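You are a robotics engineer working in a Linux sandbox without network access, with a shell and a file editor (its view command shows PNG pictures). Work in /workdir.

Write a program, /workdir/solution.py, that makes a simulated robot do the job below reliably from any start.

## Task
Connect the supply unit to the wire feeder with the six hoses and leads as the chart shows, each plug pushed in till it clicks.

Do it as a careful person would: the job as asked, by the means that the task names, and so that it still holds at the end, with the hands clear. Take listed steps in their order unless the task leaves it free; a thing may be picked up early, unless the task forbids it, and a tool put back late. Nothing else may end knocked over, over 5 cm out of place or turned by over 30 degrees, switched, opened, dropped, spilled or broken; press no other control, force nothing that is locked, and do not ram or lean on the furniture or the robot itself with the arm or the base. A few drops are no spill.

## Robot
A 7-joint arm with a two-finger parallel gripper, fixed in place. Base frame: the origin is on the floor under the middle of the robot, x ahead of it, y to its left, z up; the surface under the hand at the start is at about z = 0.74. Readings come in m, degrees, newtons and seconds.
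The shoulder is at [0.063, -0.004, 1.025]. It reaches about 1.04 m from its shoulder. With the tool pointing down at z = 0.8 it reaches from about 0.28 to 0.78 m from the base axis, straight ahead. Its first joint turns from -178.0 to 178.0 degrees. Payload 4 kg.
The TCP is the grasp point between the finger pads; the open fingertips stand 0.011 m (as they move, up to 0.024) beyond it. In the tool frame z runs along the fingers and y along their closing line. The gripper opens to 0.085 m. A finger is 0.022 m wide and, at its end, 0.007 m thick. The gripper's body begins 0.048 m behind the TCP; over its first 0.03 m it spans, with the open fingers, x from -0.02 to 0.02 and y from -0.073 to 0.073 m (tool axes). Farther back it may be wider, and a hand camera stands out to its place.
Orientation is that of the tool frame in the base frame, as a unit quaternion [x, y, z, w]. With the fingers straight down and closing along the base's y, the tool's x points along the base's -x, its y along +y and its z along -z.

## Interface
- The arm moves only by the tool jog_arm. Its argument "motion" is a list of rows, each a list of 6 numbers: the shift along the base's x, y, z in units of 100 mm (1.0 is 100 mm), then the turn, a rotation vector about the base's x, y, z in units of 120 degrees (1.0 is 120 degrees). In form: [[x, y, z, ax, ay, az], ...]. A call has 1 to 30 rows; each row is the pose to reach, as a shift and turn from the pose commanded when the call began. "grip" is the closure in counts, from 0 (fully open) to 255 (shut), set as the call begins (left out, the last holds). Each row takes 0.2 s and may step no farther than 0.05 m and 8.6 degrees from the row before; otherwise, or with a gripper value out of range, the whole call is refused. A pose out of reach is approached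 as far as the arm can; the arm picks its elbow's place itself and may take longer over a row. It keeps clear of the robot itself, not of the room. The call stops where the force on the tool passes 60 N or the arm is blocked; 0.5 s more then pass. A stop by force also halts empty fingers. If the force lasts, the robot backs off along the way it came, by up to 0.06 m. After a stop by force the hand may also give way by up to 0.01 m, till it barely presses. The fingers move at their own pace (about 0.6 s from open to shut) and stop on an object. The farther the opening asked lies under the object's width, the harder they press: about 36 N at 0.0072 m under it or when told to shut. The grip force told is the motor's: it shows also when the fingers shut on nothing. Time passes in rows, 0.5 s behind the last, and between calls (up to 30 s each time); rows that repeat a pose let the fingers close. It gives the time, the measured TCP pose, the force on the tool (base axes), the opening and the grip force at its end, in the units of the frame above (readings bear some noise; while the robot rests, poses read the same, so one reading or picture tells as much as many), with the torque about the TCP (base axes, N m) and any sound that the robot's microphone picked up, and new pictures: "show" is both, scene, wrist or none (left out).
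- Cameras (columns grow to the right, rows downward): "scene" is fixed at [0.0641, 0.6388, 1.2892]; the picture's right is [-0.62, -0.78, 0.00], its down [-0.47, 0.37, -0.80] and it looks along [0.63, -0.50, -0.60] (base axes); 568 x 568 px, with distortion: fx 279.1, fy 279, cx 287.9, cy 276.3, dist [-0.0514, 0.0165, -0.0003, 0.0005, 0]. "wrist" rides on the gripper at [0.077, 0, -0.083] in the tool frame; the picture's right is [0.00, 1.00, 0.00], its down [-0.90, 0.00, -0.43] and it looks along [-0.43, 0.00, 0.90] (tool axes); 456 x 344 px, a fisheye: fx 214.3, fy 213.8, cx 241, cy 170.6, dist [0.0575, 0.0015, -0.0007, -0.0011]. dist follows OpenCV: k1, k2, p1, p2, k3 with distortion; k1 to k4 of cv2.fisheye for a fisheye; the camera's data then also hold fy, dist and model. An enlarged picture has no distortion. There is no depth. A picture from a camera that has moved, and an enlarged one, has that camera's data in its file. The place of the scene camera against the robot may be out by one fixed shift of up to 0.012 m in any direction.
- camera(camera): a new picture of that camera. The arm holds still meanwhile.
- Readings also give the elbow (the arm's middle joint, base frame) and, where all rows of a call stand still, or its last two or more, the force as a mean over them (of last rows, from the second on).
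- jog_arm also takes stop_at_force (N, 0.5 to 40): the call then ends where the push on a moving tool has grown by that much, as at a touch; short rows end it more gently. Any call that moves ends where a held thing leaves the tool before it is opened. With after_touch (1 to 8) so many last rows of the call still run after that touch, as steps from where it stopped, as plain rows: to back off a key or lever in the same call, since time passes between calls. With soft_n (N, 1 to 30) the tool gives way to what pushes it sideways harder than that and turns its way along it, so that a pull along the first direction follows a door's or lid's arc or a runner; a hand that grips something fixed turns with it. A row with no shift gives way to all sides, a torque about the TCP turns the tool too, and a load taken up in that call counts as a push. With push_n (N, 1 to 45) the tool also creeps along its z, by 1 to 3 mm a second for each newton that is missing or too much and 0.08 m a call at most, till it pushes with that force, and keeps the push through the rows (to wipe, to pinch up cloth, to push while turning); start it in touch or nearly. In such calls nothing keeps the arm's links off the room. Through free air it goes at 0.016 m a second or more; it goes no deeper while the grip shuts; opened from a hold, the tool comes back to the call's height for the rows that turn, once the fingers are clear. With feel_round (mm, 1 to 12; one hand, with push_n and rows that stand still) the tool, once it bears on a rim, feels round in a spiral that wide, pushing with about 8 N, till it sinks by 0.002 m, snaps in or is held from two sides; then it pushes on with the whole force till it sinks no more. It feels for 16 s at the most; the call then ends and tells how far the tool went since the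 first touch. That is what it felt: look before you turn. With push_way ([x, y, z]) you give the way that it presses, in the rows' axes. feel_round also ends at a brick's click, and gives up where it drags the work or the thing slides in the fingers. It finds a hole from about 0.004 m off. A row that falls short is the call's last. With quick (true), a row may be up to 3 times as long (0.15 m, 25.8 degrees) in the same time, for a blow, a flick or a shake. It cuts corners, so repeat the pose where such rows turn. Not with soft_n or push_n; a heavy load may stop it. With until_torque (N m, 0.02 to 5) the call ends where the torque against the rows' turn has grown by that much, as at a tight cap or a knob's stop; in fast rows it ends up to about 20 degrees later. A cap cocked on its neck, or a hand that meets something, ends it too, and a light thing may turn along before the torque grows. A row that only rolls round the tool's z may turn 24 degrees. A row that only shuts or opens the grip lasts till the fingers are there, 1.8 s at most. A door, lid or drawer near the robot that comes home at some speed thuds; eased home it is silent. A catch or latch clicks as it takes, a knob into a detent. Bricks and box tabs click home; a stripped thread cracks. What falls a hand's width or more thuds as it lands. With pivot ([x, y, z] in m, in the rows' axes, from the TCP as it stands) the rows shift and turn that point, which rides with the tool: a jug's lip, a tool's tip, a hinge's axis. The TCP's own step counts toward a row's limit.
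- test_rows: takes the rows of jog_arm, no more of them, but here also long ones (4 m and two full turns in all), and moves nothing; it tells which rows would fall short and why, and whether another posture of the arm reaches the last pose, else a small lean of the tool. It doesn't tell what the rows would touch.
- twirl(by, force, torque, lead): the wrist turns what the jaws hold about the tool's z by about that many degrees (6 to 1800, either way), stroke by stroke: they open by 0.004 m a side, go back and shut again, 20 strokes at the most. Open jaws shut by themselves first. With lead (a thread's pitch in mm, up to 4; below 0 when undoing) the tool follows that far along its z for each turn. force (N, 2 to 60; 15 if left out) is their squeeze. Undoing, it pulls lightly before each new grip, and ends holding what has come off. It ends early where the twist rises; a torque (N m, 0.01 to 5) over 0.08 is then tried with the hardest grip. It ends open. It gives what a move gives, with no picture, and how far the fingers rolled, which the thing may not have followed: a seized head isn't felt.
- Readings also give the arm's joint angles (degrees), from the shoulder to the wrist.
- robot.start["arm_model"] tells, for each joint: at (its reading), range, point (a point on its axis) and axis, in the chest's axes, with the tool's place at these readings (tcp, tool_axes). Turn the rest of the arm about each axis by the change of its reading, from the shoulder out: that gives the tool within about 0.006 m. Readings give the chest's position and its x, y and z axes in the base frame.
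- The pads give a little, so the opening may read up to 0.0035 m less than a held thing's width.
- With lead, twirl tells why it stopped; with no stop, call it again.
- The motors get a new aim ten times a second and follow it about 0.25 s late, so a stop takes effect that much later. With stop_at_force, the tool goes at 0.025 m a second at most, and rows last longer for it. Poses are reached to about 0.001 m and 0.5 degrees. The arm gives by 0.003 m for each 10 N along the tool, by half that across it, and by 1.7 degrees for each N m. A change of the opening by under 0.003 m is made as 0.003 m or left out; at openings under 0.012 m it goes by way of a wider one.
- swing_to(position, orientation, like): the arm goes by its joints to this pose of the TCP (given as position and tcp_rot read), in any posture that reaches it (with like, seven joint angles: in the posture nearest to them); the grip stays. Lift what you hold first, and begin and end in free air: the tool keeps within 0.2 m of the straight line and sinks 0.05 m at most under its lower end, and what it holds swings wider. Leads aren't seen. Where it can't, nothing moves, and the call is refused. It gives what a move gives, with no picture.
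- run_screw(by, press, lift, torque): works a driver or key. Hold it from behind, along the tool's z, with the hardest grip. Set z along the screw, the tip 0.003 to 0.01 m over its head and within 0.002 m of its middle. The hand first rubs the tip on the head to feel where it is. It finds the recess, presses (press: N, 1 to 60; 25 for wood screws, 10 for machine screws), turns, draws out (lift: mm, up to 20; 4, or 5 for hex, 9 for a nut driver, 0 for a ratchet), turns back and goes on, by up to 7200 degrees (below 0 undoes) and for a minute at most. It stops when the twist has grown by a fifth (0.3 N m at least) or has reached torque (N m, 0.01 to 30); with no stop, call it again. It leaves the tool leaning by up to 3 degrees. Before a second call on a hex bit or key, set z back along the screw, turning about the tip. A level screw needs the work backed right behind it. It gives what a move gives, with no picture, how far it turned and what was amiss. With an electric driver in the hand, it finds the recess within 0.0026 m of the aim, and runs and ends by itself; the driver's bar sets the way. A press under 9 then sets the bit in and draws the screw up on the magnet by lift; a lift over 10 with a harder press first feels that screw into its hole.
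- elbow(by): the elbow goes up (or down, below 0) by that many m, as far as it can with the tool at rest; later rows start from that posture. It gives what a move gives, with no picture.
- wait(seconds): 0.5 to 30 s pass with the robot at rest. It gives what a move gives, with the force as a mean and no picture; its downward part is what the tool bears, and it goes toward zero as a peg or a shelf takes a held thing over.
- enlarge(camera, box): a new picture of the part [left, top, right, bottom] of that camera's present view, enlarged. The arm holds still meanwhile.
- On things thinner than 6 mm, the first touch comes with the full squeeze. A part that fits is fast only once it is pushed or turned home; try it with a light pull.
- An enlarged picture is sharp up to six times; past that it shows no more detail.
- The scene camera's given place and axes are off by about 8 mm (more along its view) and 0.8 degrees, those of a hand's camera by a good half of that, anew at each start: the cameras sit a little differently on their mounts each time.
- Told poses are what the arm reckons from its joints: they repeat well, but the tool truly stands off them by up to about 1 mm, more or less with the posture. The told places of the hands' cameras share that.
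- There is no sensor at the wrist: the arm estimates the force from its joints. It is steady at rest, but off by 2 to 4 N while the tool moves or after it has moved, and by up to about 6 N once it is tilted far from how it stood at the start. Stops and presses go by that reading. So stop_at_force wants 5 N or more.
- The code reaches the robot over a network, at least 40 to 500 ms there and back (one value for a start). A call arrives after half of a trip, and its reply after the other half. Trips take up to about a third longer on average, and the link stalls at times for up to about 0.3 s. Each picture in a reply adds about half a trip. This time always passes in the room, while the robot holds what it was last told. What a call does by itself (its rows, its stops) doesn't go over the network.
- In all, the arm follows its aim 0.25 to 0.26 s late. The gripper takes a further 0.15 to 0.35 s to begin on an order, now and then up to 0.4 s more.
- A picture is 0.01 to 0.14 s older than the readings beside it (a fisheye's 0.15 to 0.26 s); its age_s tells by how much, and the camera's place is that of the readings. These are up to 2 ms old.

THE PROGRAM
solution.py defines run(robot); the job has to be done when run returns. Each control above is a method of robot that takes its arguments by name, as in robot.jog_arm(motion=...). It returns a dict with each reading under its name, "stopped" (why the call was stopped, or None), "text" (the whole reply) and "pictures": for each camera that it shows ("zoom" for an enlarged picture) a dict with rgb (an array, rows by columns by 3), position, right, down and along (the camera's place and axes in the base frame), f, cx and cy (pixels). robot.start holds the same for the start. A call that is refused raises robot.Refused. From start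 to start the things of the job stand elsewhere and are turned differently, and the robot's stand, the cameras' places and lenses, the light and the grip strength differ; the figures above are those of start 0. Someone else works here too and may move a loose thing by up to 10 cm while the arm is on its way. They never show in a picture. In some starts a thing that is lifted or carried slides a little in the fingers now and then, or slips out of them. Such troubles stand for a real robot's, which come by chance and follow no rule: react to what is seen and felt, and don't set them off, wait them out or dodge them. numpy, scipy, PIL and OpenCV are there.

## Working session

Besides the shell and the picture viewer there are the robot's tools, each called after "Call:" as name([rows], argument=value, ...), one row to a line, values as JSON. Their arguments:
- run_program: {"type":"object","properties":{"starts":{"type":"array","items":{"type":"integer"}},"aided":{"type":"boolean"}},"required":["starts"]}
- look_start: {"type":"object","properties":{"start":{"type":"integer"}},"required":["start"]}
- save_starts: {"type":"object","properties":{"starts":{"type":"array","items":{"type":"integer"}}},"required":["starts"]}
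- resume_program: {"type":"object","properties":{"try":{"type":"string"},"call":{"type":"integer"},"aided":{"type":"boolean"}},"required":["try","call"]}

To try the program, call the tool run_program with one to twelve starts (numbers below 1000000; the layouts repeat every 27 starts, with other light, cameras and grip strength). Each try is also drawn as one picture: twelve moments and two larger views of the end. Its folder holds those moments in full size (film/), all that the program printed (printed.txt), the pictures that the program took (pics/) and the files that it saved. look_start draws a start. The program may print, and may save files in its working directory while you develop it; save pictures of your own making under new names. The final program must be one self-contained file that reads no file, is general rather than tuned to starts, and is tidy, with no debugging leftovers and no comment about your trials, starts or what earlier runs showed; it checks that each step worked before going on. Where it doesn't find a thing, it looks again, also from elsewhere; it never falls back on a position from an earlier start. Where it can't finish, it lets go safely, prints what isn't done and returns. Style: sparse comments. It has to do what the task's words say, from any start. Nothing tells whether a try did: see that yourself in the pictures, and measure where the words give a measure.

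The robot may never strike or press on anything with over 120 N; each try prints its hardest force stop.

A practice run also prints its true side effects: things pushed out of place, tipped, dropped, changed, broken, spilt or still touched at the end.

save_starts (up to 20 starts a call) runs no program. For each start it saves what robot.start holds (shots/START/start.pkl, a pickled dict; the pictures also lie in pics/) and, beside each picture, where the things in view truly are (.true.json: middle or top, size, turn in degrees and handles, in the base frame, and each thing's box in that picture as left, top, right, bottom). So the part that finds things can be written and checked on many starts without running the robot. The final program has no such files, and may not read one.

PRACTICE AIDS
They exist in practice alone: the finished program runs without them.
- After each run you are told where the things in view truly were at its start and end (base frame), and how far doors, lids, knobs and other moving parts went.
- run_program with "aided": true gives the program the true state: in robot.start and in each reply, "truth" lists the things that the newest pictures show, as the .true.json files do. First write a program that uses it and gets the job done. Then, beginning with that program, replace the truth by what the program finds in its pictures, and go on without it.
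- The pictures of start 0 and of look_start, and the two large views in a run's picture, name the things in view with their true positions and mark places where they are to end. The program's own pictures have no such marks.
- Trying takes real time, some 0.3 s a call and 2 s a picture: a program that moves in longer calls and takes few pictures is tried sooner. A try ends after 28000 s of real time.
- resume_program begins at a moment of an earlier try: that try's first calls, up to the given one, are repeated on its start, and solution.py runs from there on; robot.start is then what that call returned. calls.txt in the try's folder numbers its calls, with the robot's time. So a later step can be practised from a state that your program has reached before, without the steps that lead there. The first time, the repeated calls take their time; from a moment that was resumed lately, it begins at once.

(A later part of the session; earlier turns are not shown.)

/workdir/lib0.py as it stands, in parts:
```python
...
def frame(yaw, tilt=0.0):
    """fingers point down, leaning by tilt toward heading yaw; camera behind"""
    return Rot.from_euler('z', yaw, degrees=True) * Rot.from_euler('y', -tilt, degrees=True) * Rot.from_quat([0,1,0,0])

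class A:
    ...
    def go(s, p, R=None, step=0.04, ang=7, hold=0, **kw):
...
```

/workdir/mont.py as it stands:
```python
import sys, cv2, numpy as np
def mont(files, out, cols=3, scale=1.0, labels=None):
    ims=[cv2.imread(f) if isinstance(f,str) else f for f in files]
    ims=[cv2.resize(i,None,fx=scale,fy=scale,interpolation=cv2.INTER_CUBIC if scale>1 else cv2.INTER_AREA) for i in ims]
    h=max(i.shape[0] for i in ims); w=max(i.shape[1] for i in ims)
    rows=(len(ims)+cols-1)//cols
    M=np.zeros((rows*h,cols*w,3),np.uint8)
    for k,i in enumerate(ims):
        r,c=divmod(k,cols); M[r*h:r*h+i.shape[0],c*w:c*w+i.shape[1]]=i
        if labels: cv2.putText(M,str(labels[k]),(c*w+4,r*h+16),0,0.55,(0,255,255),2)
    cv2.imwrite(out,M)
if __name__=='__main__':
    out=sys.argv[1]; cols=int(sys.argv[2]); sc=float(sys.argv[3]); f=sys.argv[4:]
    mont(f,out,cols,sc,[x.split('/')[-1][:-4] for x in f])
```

Call:
run_program(starts=[0], aided=true)

```text
start 0: the program ran to its end; ended at 14 s after 17 calls; force stops 0; side effects: none; picture: runs/004_start0/film.png
truly, at the start (base frame, m): black current lead middle [0.505, 0.15, 0.745]; black plug middle [0.505, 0.449, 0.751], turned 3.0 degrees; black plug middle [0.505, -0.149, 0.751], turned 3.0 degrees; blue coolant hose middle [0.407, 0.274, 0.745]; blue plug middle [0.424, 0.571, 0.749], turned 176.0 degrees; blue plug middle [0.442, -0.018, 0.749], turned 14.0 degrees; red coolant hose middle [0.604, 0.076, 0.744]; red plug middle [0.617, 0.373, 0.749], turned 0.0 degrees; red plug middle [0.59, -0.222, 0.749], turned 0.0 degrees; green gas hose middle [0.393, 0.047, 0.746]; green plug middle [0.388, 0.344, 0.749], turned -109.0 degrees; green plug middle [0.378, -0.25, 0.749],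 turned -1.0 degrees; grey control lead middle [0.563, 0.177, 0.744]; grey plug middle [0.576, 0.473, 0.749], turned -1.0 degrees; grey plug middle [0.55, -0.12, 0.749], turned -1.0 degrees; yellow sensing lead middle [0.48, 0.049, 0.744]
truly, at the end (base frame, m): black current lead middle [0.505, 0.15, 0.745]; black plug middle [0.505, 0.449, 0.751], turned 3.0 degrees; black plug middle [0.505, -0.149, 0.751], turned 3.0 degrees; blue coolant hose middle [0.407, 0.274, 0.745]; blue plug middle [0.424, 0.571, 0.749], turned 176.0 degrees; blue plug middle [0.442, -0.018, 0.749], turned 14.0 degrees; red coolant hose middle [0.604, 0.076, 0.744]; red plug middle [0.617, 0.373, 0.749], turned 0.0 degrees; red plug middle [0.59, -0.222, 0.749], turned 0.0 degrees; green gas hose middle [0.393, 0.047, 0.746]; green plug middle [0.388, 0.344, 0.749], turned -109.0 degrees; green plug middle [0.378, -0.25, 0.749], turned -1.0 degrees; grey control lead middle [0.563, 0.177, 0.744]; grey plug middle [0.576, 0.473, 0.749], turned -1.0 degrees; grey plug middle [0.55, -0.12, 0.749], turned -1.0 degrees; yellow sensing lead middle [0.48, 0.049, 0.744]
), 'along': array([ 1.    , -0.005 ,  0.0063]), 'f': 214.3, 'cx': 241.0, 'cy': 170.6, 'fy': 213.8, 'dist': array([ 0.0575,  0.0015, -0.0007, -0.0011]), 'model': 'fisheye', 'age_s': 0.179, 'rgb': (344, 456, 3), 'tcp': [0.5505, 0.1391, 1.0007], 'q': [0.003, 0.845, 0.0, 0.535]}
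taken
e4z {'position': array([0.4428, 0.1394, 0.9657]), 'right': array([0.0049, 1.    , 0.0012]), 'down': array([-0.0078, -0.0012,  1.    ]), 'along': array([ 1.    , -0.0049,  0.0078]), 'f': 296.8, 'cx': 230.2, 'cy': 383.3, 'age_s': 0.165, 'rgb': (456, 456, 3), 'tcp': [0.5505, 0.1391, 1.0007], 'q': [0.003, 0.845, 0.0, 0.535]}
1.38 times; it has an f, cx and cy of its own
go [0.5  0.3  0.95] -> [0.5011, 0.2999, 0.9483] F [-1.3, 0.5, -1.5] T [-0.2, -0.08, -0.12] w 0.0851 0.0 None [54.4, 37.6, 36.5, 77.4, -22.4, 72.1, 163.3] 11.6
go [0.5  0.4  0.84] -> [0.4996, 0.4002, 0.8418] F [-2.3, -0.1, 0.0] T [0.06, -0.29, 0.0] w 0.0851 0.1 None [57.8, 51.6, 32.2, 70.1, -27.2, 65.7, 155.6] 13.8
e5 {'position': array([0.4222, 0.3996, 0.9241]), 'right': array([-0.0022,  1.    , -0.002 ]), 'down': array([0.902 , 0.0028, 0.4318]), 'along': array([ 4.318e-01, -9.000e-04, -9.020e-01]), 'f': 214.3, 'cx': 241.0, 'cy': 170.6, 'fy': 213.8, 'dist': array([ 0.0575,  0.0015, -0.0007, -0.0011]), 'model': 'fisheye', 'age_s': 0.174, 'rgb': (344, 456, 3), 'tcp': [0.4996, 0.4002, 0.8418], 'q': [-0.001, 1.0, -0.001, 0.0]}
taken
e5z {'position': array([0.4221, 0.3996, 0.9241]), 'right': array([-0.0022,  1.    , -0.0023]), 'down': array([0.902 , 0.0029, 0.4317]), 'along': array([ 0.4317, -0.0011, -0.902 ]), 'f': 440.2, 'cx': 230.3, 'cy': 217.0, 'age_s': 0.194, 'rgb': (456, 456, 3), 'tcp': [0.4996, 0.4002, 0.8418], 'q': [-0.001, 1.0, -0.001, 0.0]}
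2.05 times; it has an f, cx and cy of its own
e6 {'position': array([0.0641, 0.6388, 1.2892]), 'right': array([-0.6249, -0.7807,  0.    ]), 'down': array([-0.4661,  0.373 , -0.8023]), 'along': array([ 0.6263, -0.5013, -0.597 ]), 'f': 780.2, 'cx': 335.4, 'cy': 273.1, 'age_s': 0.095, 'rgb': (568, 568, 3), 'tcp': [0.4996, 0.4002, 0.8418], 'q': [-0.001, 1.0, -0.001, 0.0]}
2.80 times; it has an f, cx and cy of its own
e7 {'position': array([0.0641, 0.6388, 1.2892]), 'right': array([-0.6249, -0.7807,  0.    ]), 'down': array([-0.4661,  0.373 , -0.8023]), 'along': array([ 0.6263, -0.5013, -0.597 ]), 'f': 717.9, 'cx': 65.2, 'cy': 738.9, 'age_s': 0.092, 'rgb': (568, 568, 3), 'tcp': [0.4996, 0.4002, 0.8418], 'q': [-0.001, 1.0, -0.001, 0.0]}
2.57 times; it has an f, cx and cy of its own
```

```bash
cd /workdir; ls -R runs/004_start0 | head -70; cat runs/004_start0/calls.txt; grep -E '^go|times' runs/004_start0/printed.txt; head -20 runs/004_start0/printed.txt
```

```text
runs/004_start0:
calls.txt
e1.pkl
e1.png
e1z.pkl
e1z.png
e2.pkl
e2.png
e2z.pkl
e2z.png
e3.pkl
e3.png
e4.pkl
e4.png
e4z.pkl
e4z.png
e5.pkl
e5.png
e5z.pkl
e5z.png
e6.pkl
e6.png
e7.pkl
e7.png
film
film.png
pics
printed.txt
solution.py

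runs/004_start0/film:
00_0s.png
01_0s.png
02_6s.png
03_6s.png
04_6s.png
05_6s.png
06_12s.png
07_12s.png
08_12s.png
09_12s.png
10_14s.png
11_14s.png

runs/004_start0/pics:
000_scene.json
000_scene.png
000_wrist.json
000_wrist.png
002_wrist.json
002_wrist.png
003_zoom.json
003_zoom.png
005_wrist.json
005_wrist.png
006_zoom.json
006_zoom.png
009_wrist.json
009_wrist.png
011_wrist.json
011_wrist.png
012_zoom.json
012_zoom.png
016_wrist.json
016_wrist.png
017_zoom.json
017_zoom.png
018_zoom.json
018_zoom.png
019_zoom.json
1 1.9 s jog_arm
2 2.0 s camera
3 2.1 s enlarge
4 3.5 s jog_arm
5 3.5 s camera
6 3.6 s enlarge
7 5.9 s jog_arm
8 6.0 s camera
9 8.0 s jog_arm
10 8.1 s camera
11 8.2 s enlarge
12 11.6 s jog_arm
13 13.8 s jog_arm
14 13.8 s camera
15 14.0 s enlarge
16 14.1 s enlarge
17 14.2 s enlarge
go [0.52 0.28 0.92] -> [0.5206, 0.28, 0.9207] F [-0.9, -0.1, 0.4] T [-0.2, -0.16, -0.27] w 0.0851 0.1 None [41.6, 28.1, 5.1, 97.6, 15.2, 39.8, 131.9] 1.9
2.66 times; it has an f, cx and cy of its own
go [0.58 0.28 0.85] -> [0.579, 0.2807, 0.8498] F [-2.4, -0.9, -1.8] T [0.03, -0.42, -0.11] w 0.0851 0.1 None [48.4, 38.1, 16.6, 102.8, 25.7, 17.3, 119.9] 3.5
2.66 times; it has an f, cx and cy of its own
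go [0.58 0.   0.85] -> [0.5802, -0.0003, 0.8494] F [-1.9, -0.1, 0.3] T [-0.1, -0.13, -0.23] w 0.0851 0.1 None [0.4, 29.8, 1.0, 120.6, 44.6, -1.0, 135.5] 5.9
go [0.55 0.14 1.  ] -> [0.5505, 0.1391, 1.0007] F [-1.3, 0.0, 0.1] T [-0.44, -0.31, -0.31] w 0.0851 0.0 None [79.7, 28.0, 62.3, 140.6, -11.8, -33.5, 158.6] 8.0
1.38 times; it has an f, cx and cy of its own
go [0.5  0.3  0.95] -> [0.5011, 0.2999, 0.9483] F [-1.3, 0.5, -1.5] T [-0.2, -0.08, -0.12] w 0.0851 0.0 None [54.4, 37.6, 36.5, 77.4, -22.4, 72.1, 163.3] 11.6
go [0.5  0.4  0.84] -> [0.4996, 0.4002, 0.8418] F [-2.3, -0.1, 0.0] T [0.06, -0.29, 0.0] w 0.0851 0.1 None [57.8, 51.6, 32.2, 70.1, -27.2, 65.7, 155.6] 13.8
2.05 times; it has an f, cx and cy of its own
2.80 times; it has an f, cx and cy of its own
2.57 times; it has an f, cx and cy of its own
go [0.52 0.28 0.92] -> [0.5206, 0.28, 0.9207] F [-0.9, -0.1, 0.4] T [-0.2, -0.16, -0.27] w 0.0851 0.1 None [41.6, 28.1, 5.1, 97.6, 15.2, 39.8, 131.9] 1.9
time_s: 1.9
position: [0.5206, 0.28, 0.9207]
tcp_rot: [0.002, 0.985, -0.002, 0.171]
contact_force: [-0.9, -0.1, 0.4]
wrist_torque: [-0.2, -0.16, -0.27]
grip_width: 0.0851
grip_force: 0.1
joint angles: [41.6, 28.1, 5.1, 97.6, 15.2, 39.8, 131.9]
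elbow: [0.2119, 0.128, 1.3959]
joints allow a turn about the tool's z of: [360.0, -80.0]
chest position: [0.0, 0.0002, 1.0249]
chest axes: [[1.0, 0.0, 0.0], [0.0, 1.0, 0.0], [0.0, 0.0, 1.0]]
e1 {'position': array([0.4197, 0.2799, 0.9722]), 'right': array([ 0.0038,  1.    , -0.0036]), 'down': array([ 7.042e-01, -2.000e-04,  7.100e-01]), 'along': array([ 0.71  , -0.0052, -0.7042]), 'f': 214.3, 'cx': 241.0, 'cy': 170.6, 'fy': 213.8, 'dist': array([ 0.0575,  0.0015, -0.0007, -0.0011]), 'model': 'fisheye', 'age_s': 0.187, 'rgb': (344, 456, 3), 'tcp': [0.5206, 0.28, 0.9207], 'q': [0.002, 0.985, -0.002, 0.171]}
taken
e1z {'position': array([0.4196, 0.2799, 0.972 ]), 'right': array([ 0.0035,  1.    , -0.0031]), 'down': array([ 7.034e-01, -3.000e-04,  7.108e-01]), 'along': array([ 0.7108, -0.0046, -0.7034]), 'f': 569.0, 'cx': 230.9, 'cy': 259.3, 'age_s': 0.173, 'rgb': (456, 456, 3), 'tcp': [0.5206, 0.28, 0.9207], 'q': [0.002, 0.985, -0.002, 0.171]}
2.66 times; it has an f, cx and cy of its own
go [0.58 0.28 0.85] -> [0.579, 0.2807, 0.8498] F [-2.4, -0.9, -1.8] T [0.03, -0.42, -0.11] w 0.0851 0.1 None [48.4, 38.1, 16.6, 102.8, 25.7, 17.3, 119.9] 3.5
e2 {'position': array([0.4705, 0.2795, 0.8822]), 'right': array([-0.008 ,  1.    ,  0.0013]), 'down': array([0.5625, 0.0034, 0.8268]), 'along': array([ 0.8267,  0.0073, -0.5625]), 'f': 214.3, 'cx': 241.0, 'cy': 170.6, 'fy': 213.8, 'dist': array([ 0.0575,  0.0015, -0.0007, -0.0011]), 'model': 'fisheye', 'age_s': 0.196, 'rgb': (344, 456, 3), 'tcp': [0.579, 0.2807, 0.8498], 'q': [-0.004, 0.966, 0.002, 0.26]}
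taken
```

```bash
cd /workdir; R=runs/004_start0; python3 mont.py v/a.png 3 1.2 $R/e1.png $R/e1z.png $R/e2.png $R/e2z.png $R/e3.png $R/e4.png $R/e4z.png $R/e5.png $R/e5z.png; python3 mont.py v/b.png 2 1.3 $R/e6.png $R/e7.png
```

```text
(no output)
```

View /workdir/v/a.png

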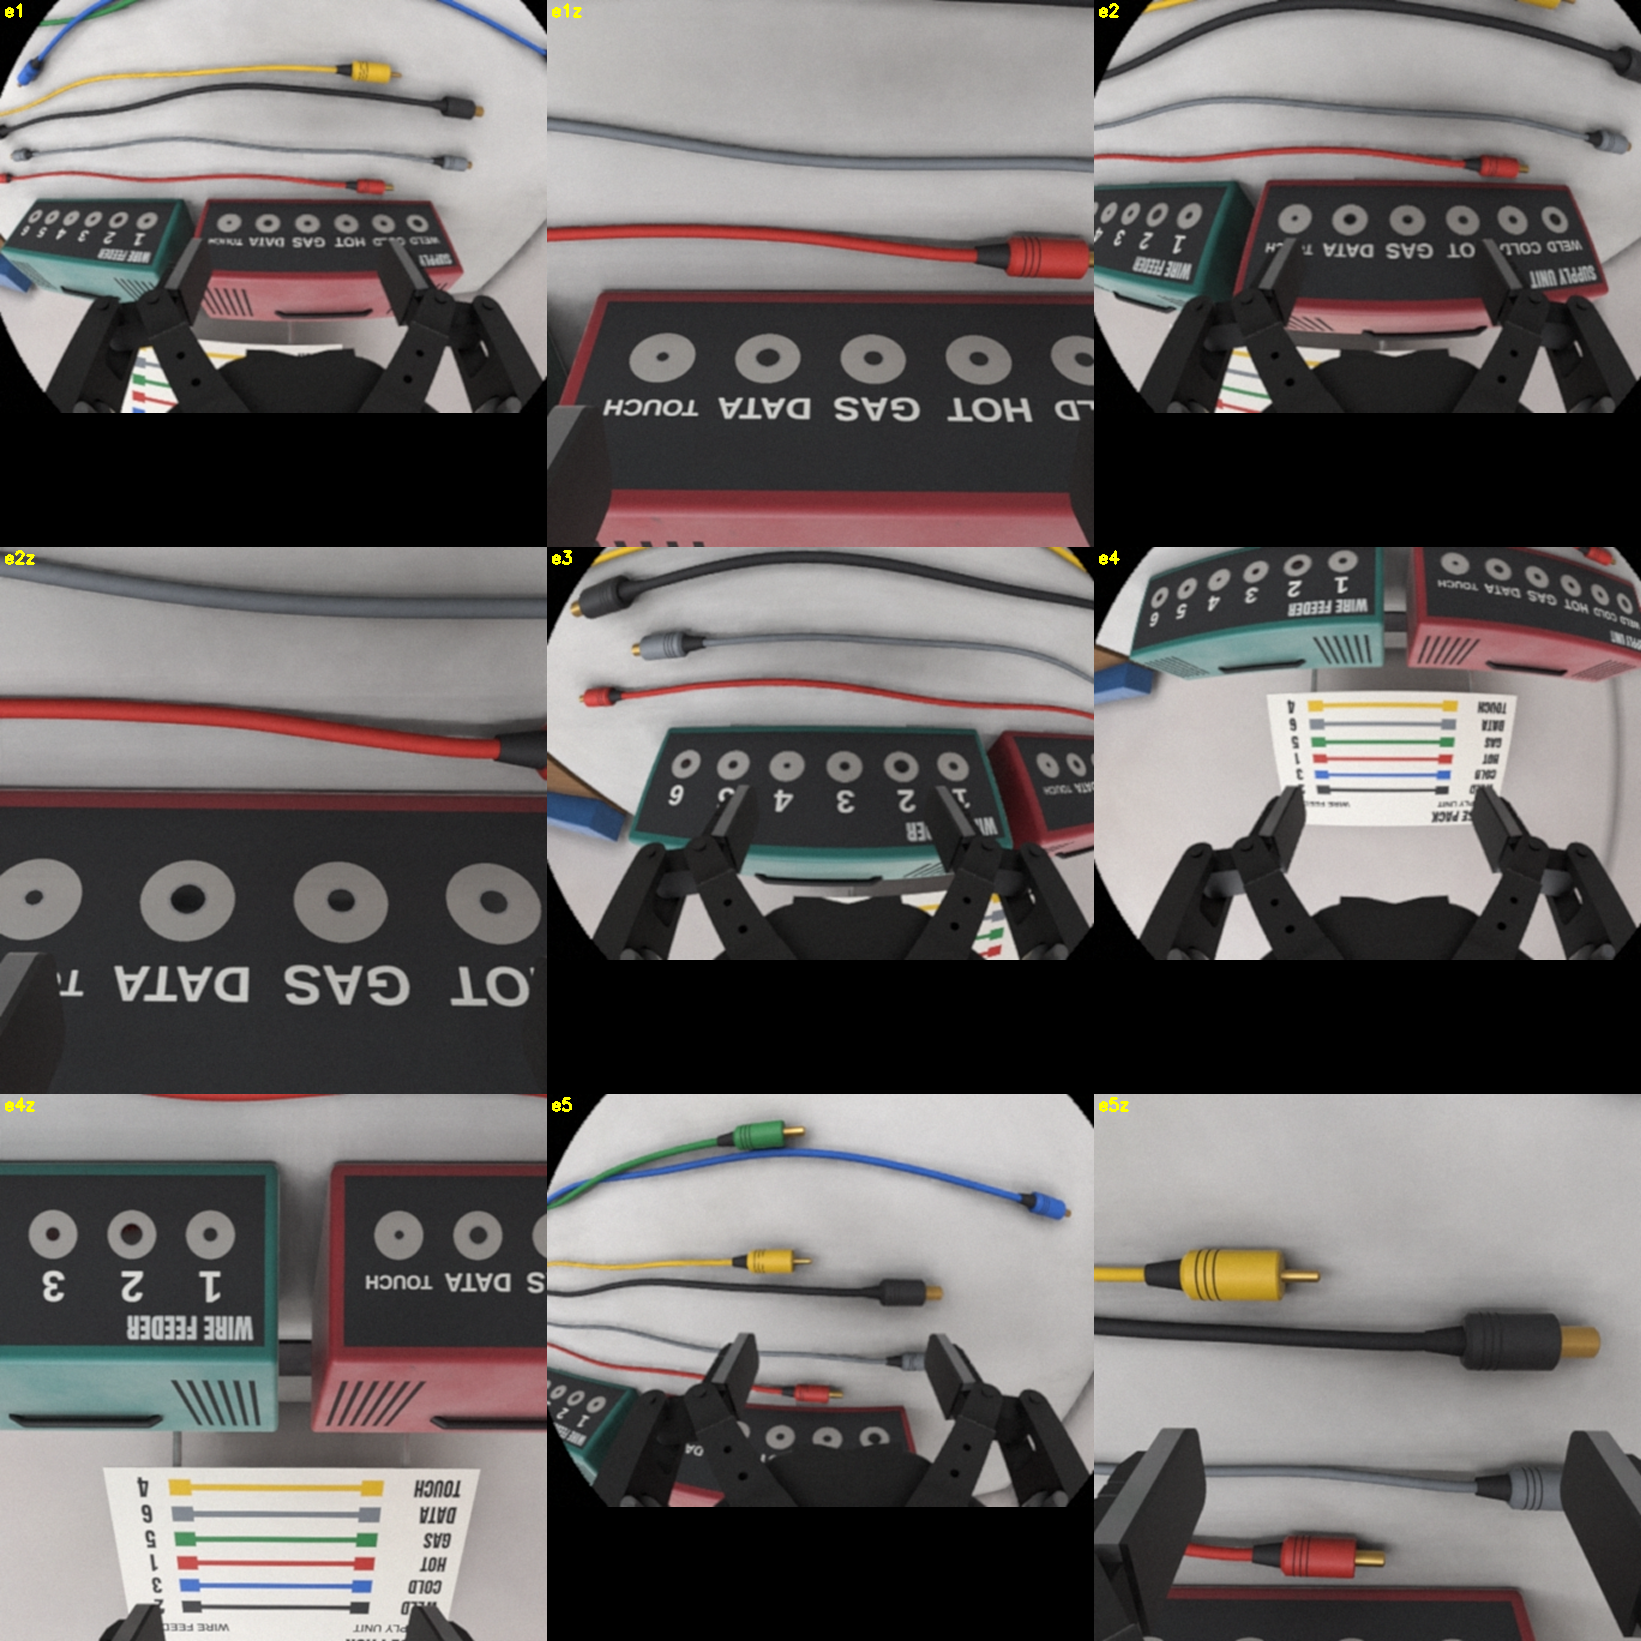

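View /workdir/v/b.png

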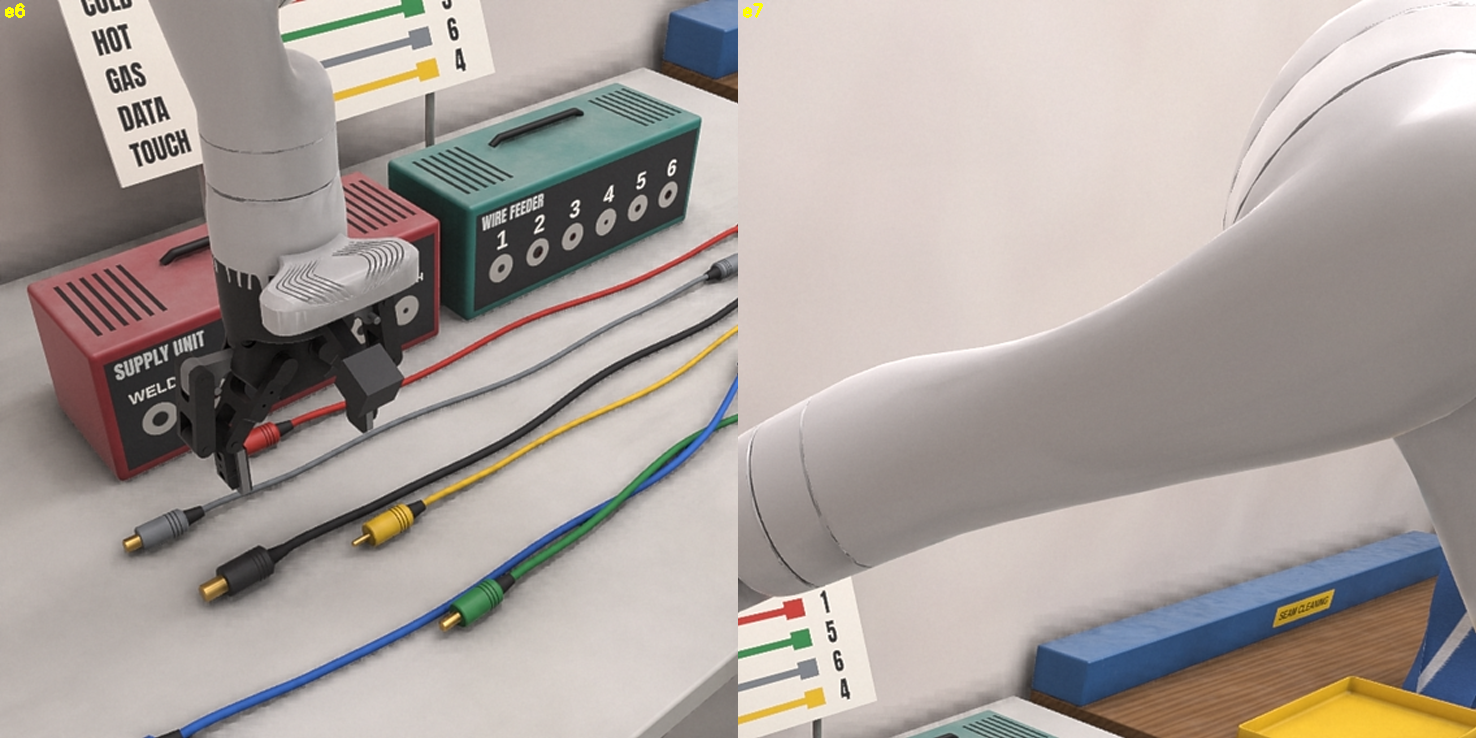

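```bash
cd /workdir; cat > cam.py <<'E'
import numpy as np, cv2, pickle
def axes(P): 
    M=np.array([P['right'],P['down'],P['along']],float)
    u,_,v=np.linalg.svd(M); return u@v
def rays(P,uv):
    uv=np.asarray(uv,float).reshape(-1,2)
    x=(uv[:,0]-P['cx'])/P['f']; y=(uv[:,1]-P['cy'])/P.get('fy',P['f'])
    m=P.get('model')
    if m=='fisheye':
        k=P['dist']; rd=np.hypot(x,y); t=rd.copy()
        for _ in range(12): t=rd/(1+k[0]*t**2+k[1]*t**4+k[2]*t**6+k[3]*t**8)
        s=np.sin(t)/np.maximum(rd,1e-9); d=np.c_[x*s,y*s,np.cos(t)]
    elif m=='radial':
        q=cv2.undistortPoints(np.c_[x,y].reshape(-1,1,2),np.eye(3),np.array(P['dist'],float)).reshape(-1,2)
        d=np.c_[q,np.ones(len(q))]
    else: d=np.c_[x,y,np.ones(len(x))]
    d/=np.linalg.norm(d,axis=1)[:,None]
    return d@axes(P)
def proj(P,X):
    c=(np.asarray(X,float).reshape(-1,3)-P['position'])@axes(P).T
    m=P.get('model')
    if m=='fisheye':
        k=P['dist']; r=np.hypot(c[:,0],c[:,1]); t=np.arctan2(r,c[:,2])
        s=t*(1+k[0]*t**2+k[1]*t**4+k[2]*t**6+k[3]*t**8)/np.maximum(r,1e-9); x,y=c[:,0]*s,c[:,1]*s
    else:
        x,y=c[:,0]/c[:,2],c[:,1]/c[:,2]
        if m=='radial':
            k=P['dist']; r2=x*x+y*y; g=1+k[0]*r2+k[1]*r2**2+k[4]*r2**3
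            x,y=x*g+2*k[2]*x*y+k[3]*(r2+2*x*x),y*g+k[2]*(r2+2*y*y)+2*k[3]*x*y
    return np.c_[x*P['f']+P['cx'],y*P.get('fy',P['f'])+P['cy']]
def tri(obs):
    A=np.zeros((3,3));b=np.zeros(3)
    for P,uv in obs:
        d=rays(P,uv)[0]; M=np.eye(3)-np.outer(d,d); A+=M; b+=M@P['position']
    return np.linalg.solve(A,b)
def onz(P,uv,z):
    d=rays(P,uv); return P['position']+d*((z-P['position'][2])/d[:,2])[:,None]
def L(f): return pickle.load(open(f,'rb'))
def ortho(P,o,ex,ey,W,H,res):
    u,v=np.meshgrid(np.arange(W),np.arange(H))
    X=np.array(o)+res*(u.reshape(-1,1)*np.array(ex)+v.reshape(-1,1)*np.array(ey))
    q=proj(P,X).astype(np.float32).reshape(H,W,2)
    return cv2.remap(P['rgb'],q[...,0],q[...,1],cv2.INTER_CUBIC)
E
python3 - <<'E'
from cam import *
R='runs/004_start0/'
def discs(P):
    g=cv2.cvtColor(P['rgb'],cv2.COLOR_RGB2GRAY)
    m=(g>95).astype(np.uint8)
    cs,h=cv2.findContours(m,cv2.RETR_CCOMP,cv2.CHAIN_APPROX_NONE)
    out=[]
    for c,hh in zip(cs,h[0]):
        if len(c)>20 and hh[3]<0 and hh[2]>=0:
            e=cv2.fitEllipse(c); a=cv2.contourArea(c)
            if abs(a/(np.pi*e[1][0]*e[1][1]/4)-1)<0.04:
                ch=cs[hh[2]]
                out.append((e[0],e[1],np.sqrt(cv2.contourArea(ch)/a)))
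    return sorted(out)
D={}
for n in ['e1','e1z','e2','e2z','e3','e4z']:
    P=L(R+n+'.pkl'); D[n]=(P,discs(P)); print(n); 
    for d in D[n][1]: print('  ',np.round(d[0],1),np.round(d[1],1),round(d[2],3))
P1,d1=D['e1z'];P2,d2=D['e2z']
for a,b in [(1,0),(2,1)]:
    X=tri([(P1,d1[a][0]),(P2,d2[b][0])]); print(X, d2[b][1][1]/P2['f']*((X-P2['position'])@P2['along']))
P=L(R+'e5z.pkl')
im=ortho(P,[0.46,0.30,0.75],[0,1,0],[1,0,0],1000,900,0.0002)
cv2.imwrite('v/a.png',im[...,::-1])
E
```

```text
e1
   [ 28.9 180. ] [ 6.7 13.4] 0.284
   [ 42.9 180.6] [ 7.4 14.6] 0.155
   [ 77.2 182.1] [ 9.2 16.2] 0.296
   [ 98.4 182.9] [10.4 16.7] 0.478
   [122.1 183.7] [11.7 17.8] 0.305
   [190.5 185.4] [14.1 19.5] 0.18
   [222.7 185.9] [14.5 19.5] 0.399
   [255.6 186. ] [14.4 19.5] 0.337
   [288.1 186.1] [13.9 18.9] 0.346
   [319.3 186.1] [12.9 18.2] 0.369
   [347.4 185.7] [12.  17.8] 0.517
e1z
   [ 95.8 297.8] [38.9 54.8] 0.2
   [183.5 298.4] [39.8 53.4] 0.387
   [271.3 299. ] [39.8 53.2] 0.318
   [359.3 299.5] [38.4 54.3] 0.331
   [366.1 341.1] [19.3 25. ] 0.599
e2
   [ 30.  177.5] [10.5 20.1] 0.275
   [ 52.3 178.6] [12.6 22.2] 0.478
   [ 79.1 179.5] [15.5 24. ] 0.306
   [167.  181.8] [22.1 27.5] 0.215
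   [212.8 182.9] [24.  28.3] 0.426
   [260.7 183.3] [23.2 28. ] 0.373
   [306.8 183.2] [21.6 26.8] 0.381
   [310.5 207.9] [10.6 12.2] 0.65
   [348.4 183.1] [19.  25.8] 0.381
   [383.6 182.8] [16.1 24.1] 0.536
e2z
   [ 30.9 292.6] [63.4 75.4] 0.21
   [155.8 294.4] [66.1 78.2] 0.384
   [283.6 295.7] [65.4 77.4] 0.319
   [410.7 296.9] [62.4 80.2] 0.319
   [422.5 365.9] [30.6 37.4] 0.627
e3
   [115.4 180.5] [19.1 26.3] 0.39
   [154.8 181.5] [21.9 27.6] 0.32
   [199.5 182.1] [23.9 28.4] 0.225
   [247.3 182.7] [24.2 28.3] 0.356
   [294.8 182.7] [22.7 27.7] 0.534
   [338.  182.7] [20.5 26.4] 0.356
   [417.  181.5] [13.2 22. ] 0.235
   [440.7 180.9] [10.8 20.9] 0.428
e4z
   [ 43.7 116.5] [39.7 39.9] 0.308
   [109.4 116.7] [39.6 40. ] 0.475
   [174.9 116.9] [39.7 40. ] 0.309
   [331.9 117.4] [39.4 39.6] 0.212
   [397.7 117.5] [39.5 39.5] 0.4
[0.54991179 0.25716414 0.84629259] 0.011332608127457322
[0.53885416 0.28060833 0.8546127 ] 0.009886240352427918
```

View /workdir/v/a.png

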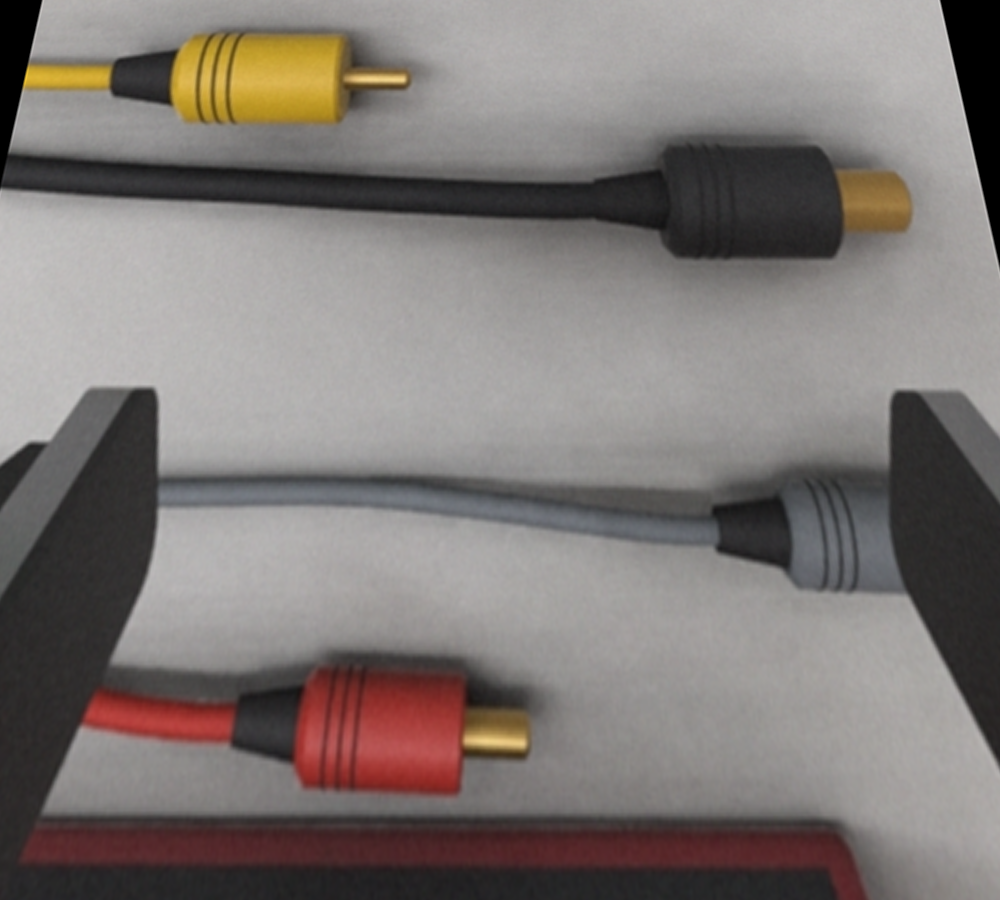

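```bash
cd /workdir; python3 - <<'E'
from cam import *
R='runs/004_start0/'
G={n:L(R+n+'.pkl') for n in ['e1','e1z','e2','e2z','e3','e4z']}
print(tri([(G['e1z'],(95.8,297.8)),(G['e2z'],(30.9,292.6)),(G['e4z'],(331.9,117.4)),(G['e3'],(417,181.5))]))
print(tri([(G['e1z'],(183.5,298.4)),(G['e2z'],(155.8,294.4)),(G['e4z'],(397.7,117.5)),(G['e3'],(440.7,180.9))]))
print(tri([(G['e1z'],(271.3,299)),(G['e2z'],(283.6,295.7))]))
print(tri([(G['e1'],(347.4,185.7)),(G['e2'],(383.6,182.8))]))
print('feeder')
print(tri([(G['e1'],(122.1,183.7)),(G['e2'],(79.1,179.5)),(G['e3'],(338,182.7)),(G['e4z'],(174.9,116.9))]))
print(tri([(G['e1'],(98.4,182.9)),(G['e2'],(52.3,178.6)),(G['e3'],(294.8,182.7)),(G['e4z'],(109.4,116.7))]))
print(tri([(G['e1'],(77.2,182.1)),(G['e2'],(30,177.5)),(G['e3'],(247.3,182.7)),(G['e4z'],(43.7,116.5))]))
print(tri([(G['e1'],(28.9,180)),(G['e3'],(115.4,180.5))]))
ims=[]
for n in ['e4z','e2','e3']:
    im=ortho(G[n],[0.655,0.45,0.88],[0,-1,0],[0,0,-1],1500,400,0.0004)
    ims.append(im)
cv2.imwrite('v/a.png',np.vstack(ims)[...,::-1])
E
```

```text
[0.64924346 0.2082888  0.77751489]
[0.64917203 0.25405973 0.77797749]
[0.64141679 0.29910026 0.7811862 ]
[0.64755961 0.43762423 0.77768458]
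feeder
[0.64785847 0.09772658 0.77749573]
[0.64765151 0.05174712 0.7771867 ]
[0.64711296 0.00552582 0.77710902]
[ 0.64212883 -0.13052021  0.77763352]
```

View /workdir/v/a.png

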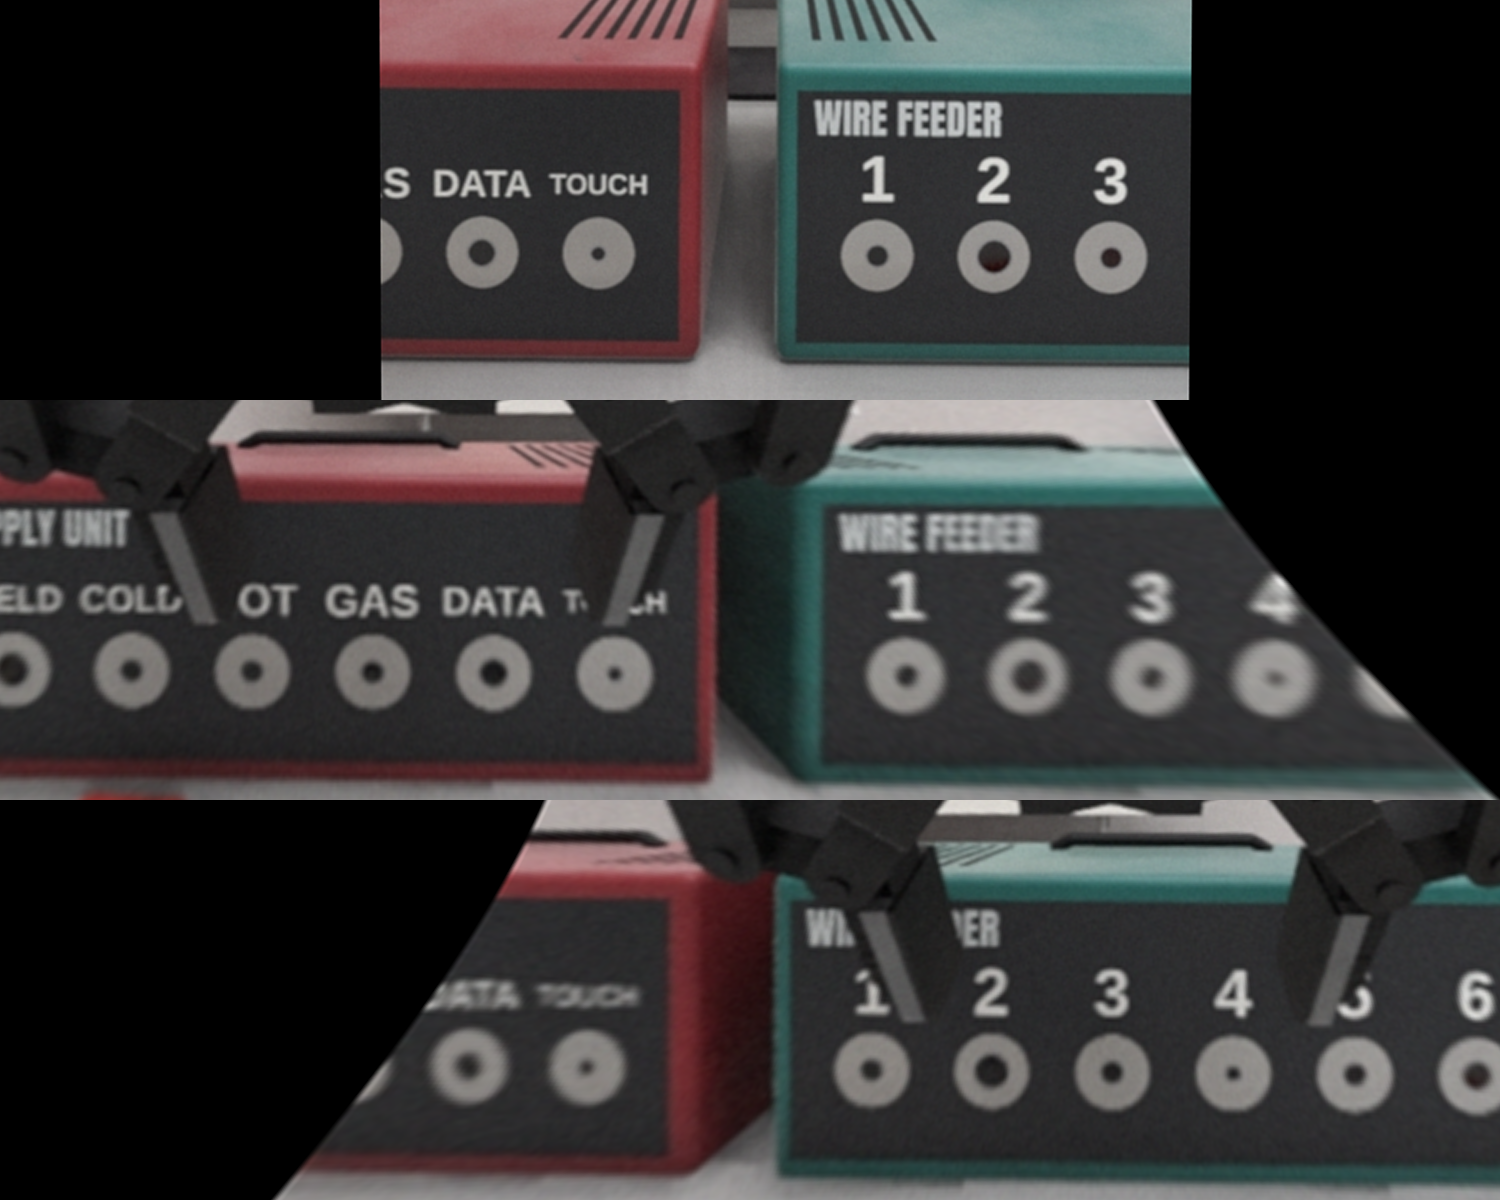

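```bash
cd /workdir
cat lib0.py > solution.py; cat >> solution.py <<'E'
def run(robot):
    a=A(robot)
    def flip(q,s):
        q=list(q); q[4]=s*160; q[5]=-q[5]; q[6]=q[6]-180*np.sign(q[6]); return [float(x) for x in q]
    def sw(p,R,like):
        try:
            a.last=robot.swing_to(position=list(p),orientation=[float(x) for x in R.as_quat()],like=like)
            print('swing',a.last['text']); return True
        except robot.Refused as e:
            print('refused',e); return False
    ok=sw([0.45,0.15,1.0],frame(0,0),flip(a.last['joint angles'],1))
    if not ok or a.last['joint angles'][5]>0:
        a.go([0.5,0.2,1.0],frame(20,50))
        ok=sw([0.5,0.2,1.0],frame(20,50),flip(a.last['joint angles'],1))
    for p,R in [([0.5,0.15,0.95],frame(0,10)),([0.5,0.45,0.85],frame(90,10)),([0.55,0.4,0.85],frame(0,10)),([0.58,0.2,0.80],frame(0,10)),([0.5,-0.2,0.80],frame(-90,10)),([0.58,-0.1,0.80],frame(0,10)),([0.4,0.1,0.80],frame(0,10)),([0.27,0.0,0.79],frame(-90,10)),([0.27,0.3,0.79],frame(0,10)),([0.55,0.62,0.79],frame(90,10)),([0.55,0.3,0.79],frame(0,10))]:
        a.go(p,R); print(a.last['text'].split('\n')[-4:-2])
    d=[[0,0,0,0,0,0.5],[3,0,0,0,0,0.5]]
    print(robot.test_rows(motion=d))
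E
```

```text
(no output)
```

Call:
run_program(starts=[0])

```text
start 0: the program ran to its end; ended at 47 s after 13 calls; force stops 0; side effects: none; picture: runs/005_start0/film.png
truly, at the start (base frame, m): black current lead middle [0.505, 0.15, 0.745]; black plug middle [0.505, 0.449, 0.751], turned 3.0 degrees; black plug middle [0.505, -0.149, 0.751], turned 3.0 degrees; blue coolant hose middle [0.407, 0.274, 0.745]; blue plug middle [0.424, 0.571, 0.749], turned 176.0 degrees; blue plug middle [0.442, -0.018, 0.749], turned 14.0 degrees; red coolant hose middle [0.604, 0.076, 0.744]; red plug middle [0.617, 0.373, 0.749], turned 0.0 degrees; red plug middle [0.59, -0.222, 0.749], turned 0.0 degrees; green gas hose middle [0.393, 0.047, 0.746]; green plug middle [0.388, 0.344, 0.749], turned -109.0 degrees; green plug middle [0.378, -0.25, 0.749], turned -1.0 degrees; grey control lead middle [0.563, 0.177, 0.744]; grey plug middle [0.576, 0.473, 0.749], turned -1.0 degrees; grey plug middle [0.55, -0.12, 0.749], turned -1.0 degrees; yellow sensing lead middle [0.48, 0.049, 0.744]
truly, at the end (base frame, m): black current lead middle [0.505, 0.15, 0.745]; black plug middle [0.505, 0.449, 0.751], turned 3.0 degrees; black plug middle [0.505, -0.149, 0.751], turned 3.0 degrees; blue coolant hose middle [0.407, 0.274, 0.745]; blue plug middle [0.424, 0.571, 0.749], turned 176.0 degrees; blue plug middle [0.442, -0.018, 0.749], turned 14.0 degrees; red coolant hose middle [0.604, 0.076, 0.744]; red plug middle [0.617, 0.373, 0.749], turned 0.0 degrees; red plug middle [0.59, -0.222, 0.749], turned 0.0 degrees; green gas hose middle [0.393, 0.047, 0.746]; green plug middle [0.388, 0.344, 0.749], turned -109.0 degrees; green plug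 middle [0.378, -0.25, 0.749], turned -1.0 degrees; grey control lead middle [0.563, 0.177, 0.744]; grey plug middle [0.576, 0.473, 0.749], turned -1.0 degrees; grey plug middle [0.55, -0.12, 0.749], turned -1.0 degrees; yellow sensing lead middle [0.48, 0.049, 0.744]
2017, 0.7997] F [1.4, 1.6, -0.3] T [-0.31, 0.41, 0.09] w 0.0851 0.3 None [17.3, 53.5, 61.2, 103.1, 129.9, -50.5, -26.7] 27.4
['elbow: [0.389, 0.0929, 1.271]', "joints allow a turn about the tool's z of: [160.0, -240.0]"]
go [ 0.58 -0.1   0.8 ] -> [0.5802, -0.0991, 0.8004] F [-0.3, -0.4, -0.4] T [-0.17, -0.06, -0.21] w 0.0851 0.1 None [8.2, 43.4, 31.7, 100.1, 139.5, -37.7, 46.2] 30.6
['elbow: [0.349, 0.0349, 1.3279]', "joints allow a turn about the tool's z of: [240.0, -160.0]"]
go [0.4 0.1 0.8] -> [0.3993, 0.1, 0.8004] F [-0.4, -2.1, 0.3] T [0.2, 0.01, -0.07] w 0.0851 0.0 None [43.5, 29.4, 31.7, 133.3, 132.6, -16.1, 28.8] 32.5
['elbow: [0.216, 0.14, 1.3901]', "joints allow a turn about the tool's z of: [230.0, -190.0]"]
go [0.27 0.   0.79] -> [0.3097, 0.0301, 0.7928] F [-0.2, 0.9, 0.1] T [-0.12, 0.03, 0.0] w 0.0851 0.0 None [45.3, 27.7, 35.4, 144.9, 146.5, -11.3, -44.1] 35.9
['out of reach, approached as far as the arm can: row 10 (row 10: joint 4 at its end (1 is at the shoulder); short by 0.011 m and 6.0 degrees)', "joints allow a turn about the tool's z of: [150.0, -250.0]"]
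go [0.27 0.3  0.79] -> [0.2696, 0.3002, 0.7901] F [-0.1, -0.5, -0.6] T [-0.08, 0.05, -0.13] w 0.0851 0.1 None [86.5, 33.9, 32.3, 127.2, 154.6, -19.7, -35.6] 38.6
['elbow: [0.0812, 0.2371, 1.372]', "joints allow a turn about the tool's z of: [180.0, -230.0]"]
go [0.55 0.62 0.79] -> [0.5402, 0.6087, 0.7895] F [-1.8, -2.4, -0.5] T [0.29, -0.22, -0.1] w 0.0851 0.1 None [50.1, 82.9, 31.6, 3.1, 142.3, -86.6, 38.4] 42.8
['out of reach, approached as far as the arm can: row 13 (row 13: joint 4 at its end (1 is at the shoulder); short by 0.015 m and 3.0 degrees)', "joints allow a turn about the tool's z of: [210.0, -130.0]"]
go [0.55 0.3  0.79] -> [0.5498, 0.299, 0.7904] F [-2.3, -0.2, 1.5] T [0.12, -0.24, -0.09] w 0.0851 0.0 None [61.7, 54.7, 49.4, 89.5, 132.6, -48.3, 2.0] 46.5
['elbow: [0.231, 0.301, 1.2639]', "joints allow a turn about the tool's z of: [190.0, -200.0]"]
{'stopped': None, 'text': 'would fall short: row 2 (row 2: joint 4 at its end (1 is at the shoulder); short by 0.076 m and 0.0 degrees; no clear posture reaches the last pose from here; it does with the tool turned by [8.0, -29.0, -4.0] degrees about the base axes)', 'would fall short': 'row 2 (row 2: joint 4 at its end (1 is at the shoulder); short by 0.076 m and 0.0 degrees; no clear posture reaches the last pose from here; it does with the tool turned by [8.0, -29.0, -4.0] degrees about the base axes)', 'pictures': {}}
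```

```bash
cd /workdir; head -c 3000 runs/005_start0/printed.txt
```

```text
swing time_s: 14.8
position: [0.4496, 0.1503, 0.9999]
tcp_rot: [0.001, 1.0, -0.001, -0.001]
contact_force: [-1.4, 0.1, -1.5]
wrist_torque: [0.05, -0.15, 0.09]
grip_width: 0.0851
grip_force: 0.0
joint angles: [40.8, 18.1, 26.5, 95.0, 171.5, -69.0, -12.4]
elbow: [0.165, 0.0831, 1.4241]
chest position: [0.0, 0.0002, 1.0249]
chest axes: [[1.0, 0.0, 0.0], [0.0, 1.0, 0.0], [0.0, 0.0, 1.0]]
go [0.5  0.15 0.95] -> [0.4998, 0.1501, 0.9498] F [-1.4, 0.6, 1.9] T [-0.05, -0.08, -0.13] w 0.0851 0.1 None [42.7, 21.5, 29.3, 102.1, 170.0, -49.5, -10.0] 16.0
['elbow: [0.18, 0.102, 1.4151]', "joints allow a turn about the tool's z of: [210.0, -190.0]"]
go [0.5  0.45 0.85] -> [0.4999, 0.4498, 0.8504] F [-1.0, -1.2, -1.1] T [0.1, -0.11, -0.09] w 0.0851 0.1 None [50.3, 49.0, 16.7, 70.0, 156.2, -57.9, 62.0] 19.3
['elbow: [0.268, 0.2408, 1.2998]', "joints allow a turn about the tool's z of: [260.0, -120.0]"]
go [0.55 0.4  0.85] -> [0.5508, 0.4, 0.8498] F [-0.4, 0.4, 1.4] T [-0.25, 0.05, -0.08] w 0.0851 0.1 None [64.1, 54.2, 46.0, 71.4, 144.8, -59.8, -19.0] 22.5
['elbow: [0.2169, 0.3061, 1.2669]', "joints allow a turn about the tool's z of: [170.0, -210.0]"]
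go [0.58 0.2  0.8 ] -> [0.58, 0.2005, 0.8001] F [-2.2, 1.7, 1.5] T [-0.31, -0.34, -0.2] w 0.0851 0.0 None [47.1, 48.5, 40.2, 93.7, 140.2, -42.2, 9.2] 24.2
['elbow: [0.282, 0.2281, 1.2999]', "joints allow a turn about the tool's z of: [200.0, -190.0]"]
go [ 0.5 -0.2  0.8] -> [0.5, -0.2017, 0.7997] F [1.4, 1.6, -0.3] T [-0.31, 0.41, 0.09] w 0.0851 0.3 None [17.3, 53.5, 61.2, 103.1, 129.9, -50.5, -26.7] 27.4
['elbow: [0.389, 0.0929, 1.271]', "joints allow a turn about the tool's z of: [160.0, -240.0]"]
go [ 0.58 -0.1   0.8 ] -> [0.5802, -0.0991, 0.8004] F [-0.3, -0.4, -0.4] T [-0.17, -0.06, -0.21] w 0.0851 0.1 None [8.2, 43.4, 31.7, 100.1, 139.5, -37.7, 46.2] 30.6
['elbow: [0.349, 0.0349, 1.3279]', "joints allow a turn about the tool's z of: [240.0, -160.0]"]
go [0.4 0.1 0.8] -> [0.3993, 0.1, 0.8004] F [-0.4, -2.1, 0.3] T [0.2, 0.01, -0.07] w 0.0851 0.0 None [43.5, 29.4, 31.7, 133.3, 132.6, -16.1, 28.8] 32.5
['elbow: [0.216, 0.14, 1.3901]', "joints allow a turn about the tool's z of: [230.0, -190.0]"]
go [0.27 0.   0.79] -> [0.3097, 0.0301, 0.7928] F [-0.2, 0.9, 0.1] T [-0.12, 0.03, 0.0] w 0.0851 0.0 None [45.3, 27.7, 35.4, 144.9, 146.5, -11.3, -44.1] 35.9
['out of reach, approached as far as the arm can: row 10 (row 10: joint 4 at its end (1 is at the shoulder); short by 0.011 m and 6.0 degrees)', "joints allow a turn about the tool's z of: [150.0, -250.0]"]
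go [0.27 0.3  0.79] -> [0.2696, 0.3002, 0.7901] F [-0.1, -0.5, -0.6] T [-0.08, 0.05, -0.13] w 0.0851 0.1 None [86.5, 33.9, 32.3, 127.2, 154.6, -19.7, -35.6] 38.6
['elbow: [0.0812, 0.2371, 1.372]', "joints allow a turn about the tool's z of: [180.0, -230.0]"]
go [0.55 0.62 0.79] -> [0.5402, 0.6087, 0.7895] F [-1.8, -2.4, -0.5] T [0.29, -0.22, -0.1] w 0.0851 0.1 None [50.1, 82.9, 31.6, 3.1, 142.3, -86.6, 38.4] 42.8
['out of reach, approached as far as the arm can: r
```

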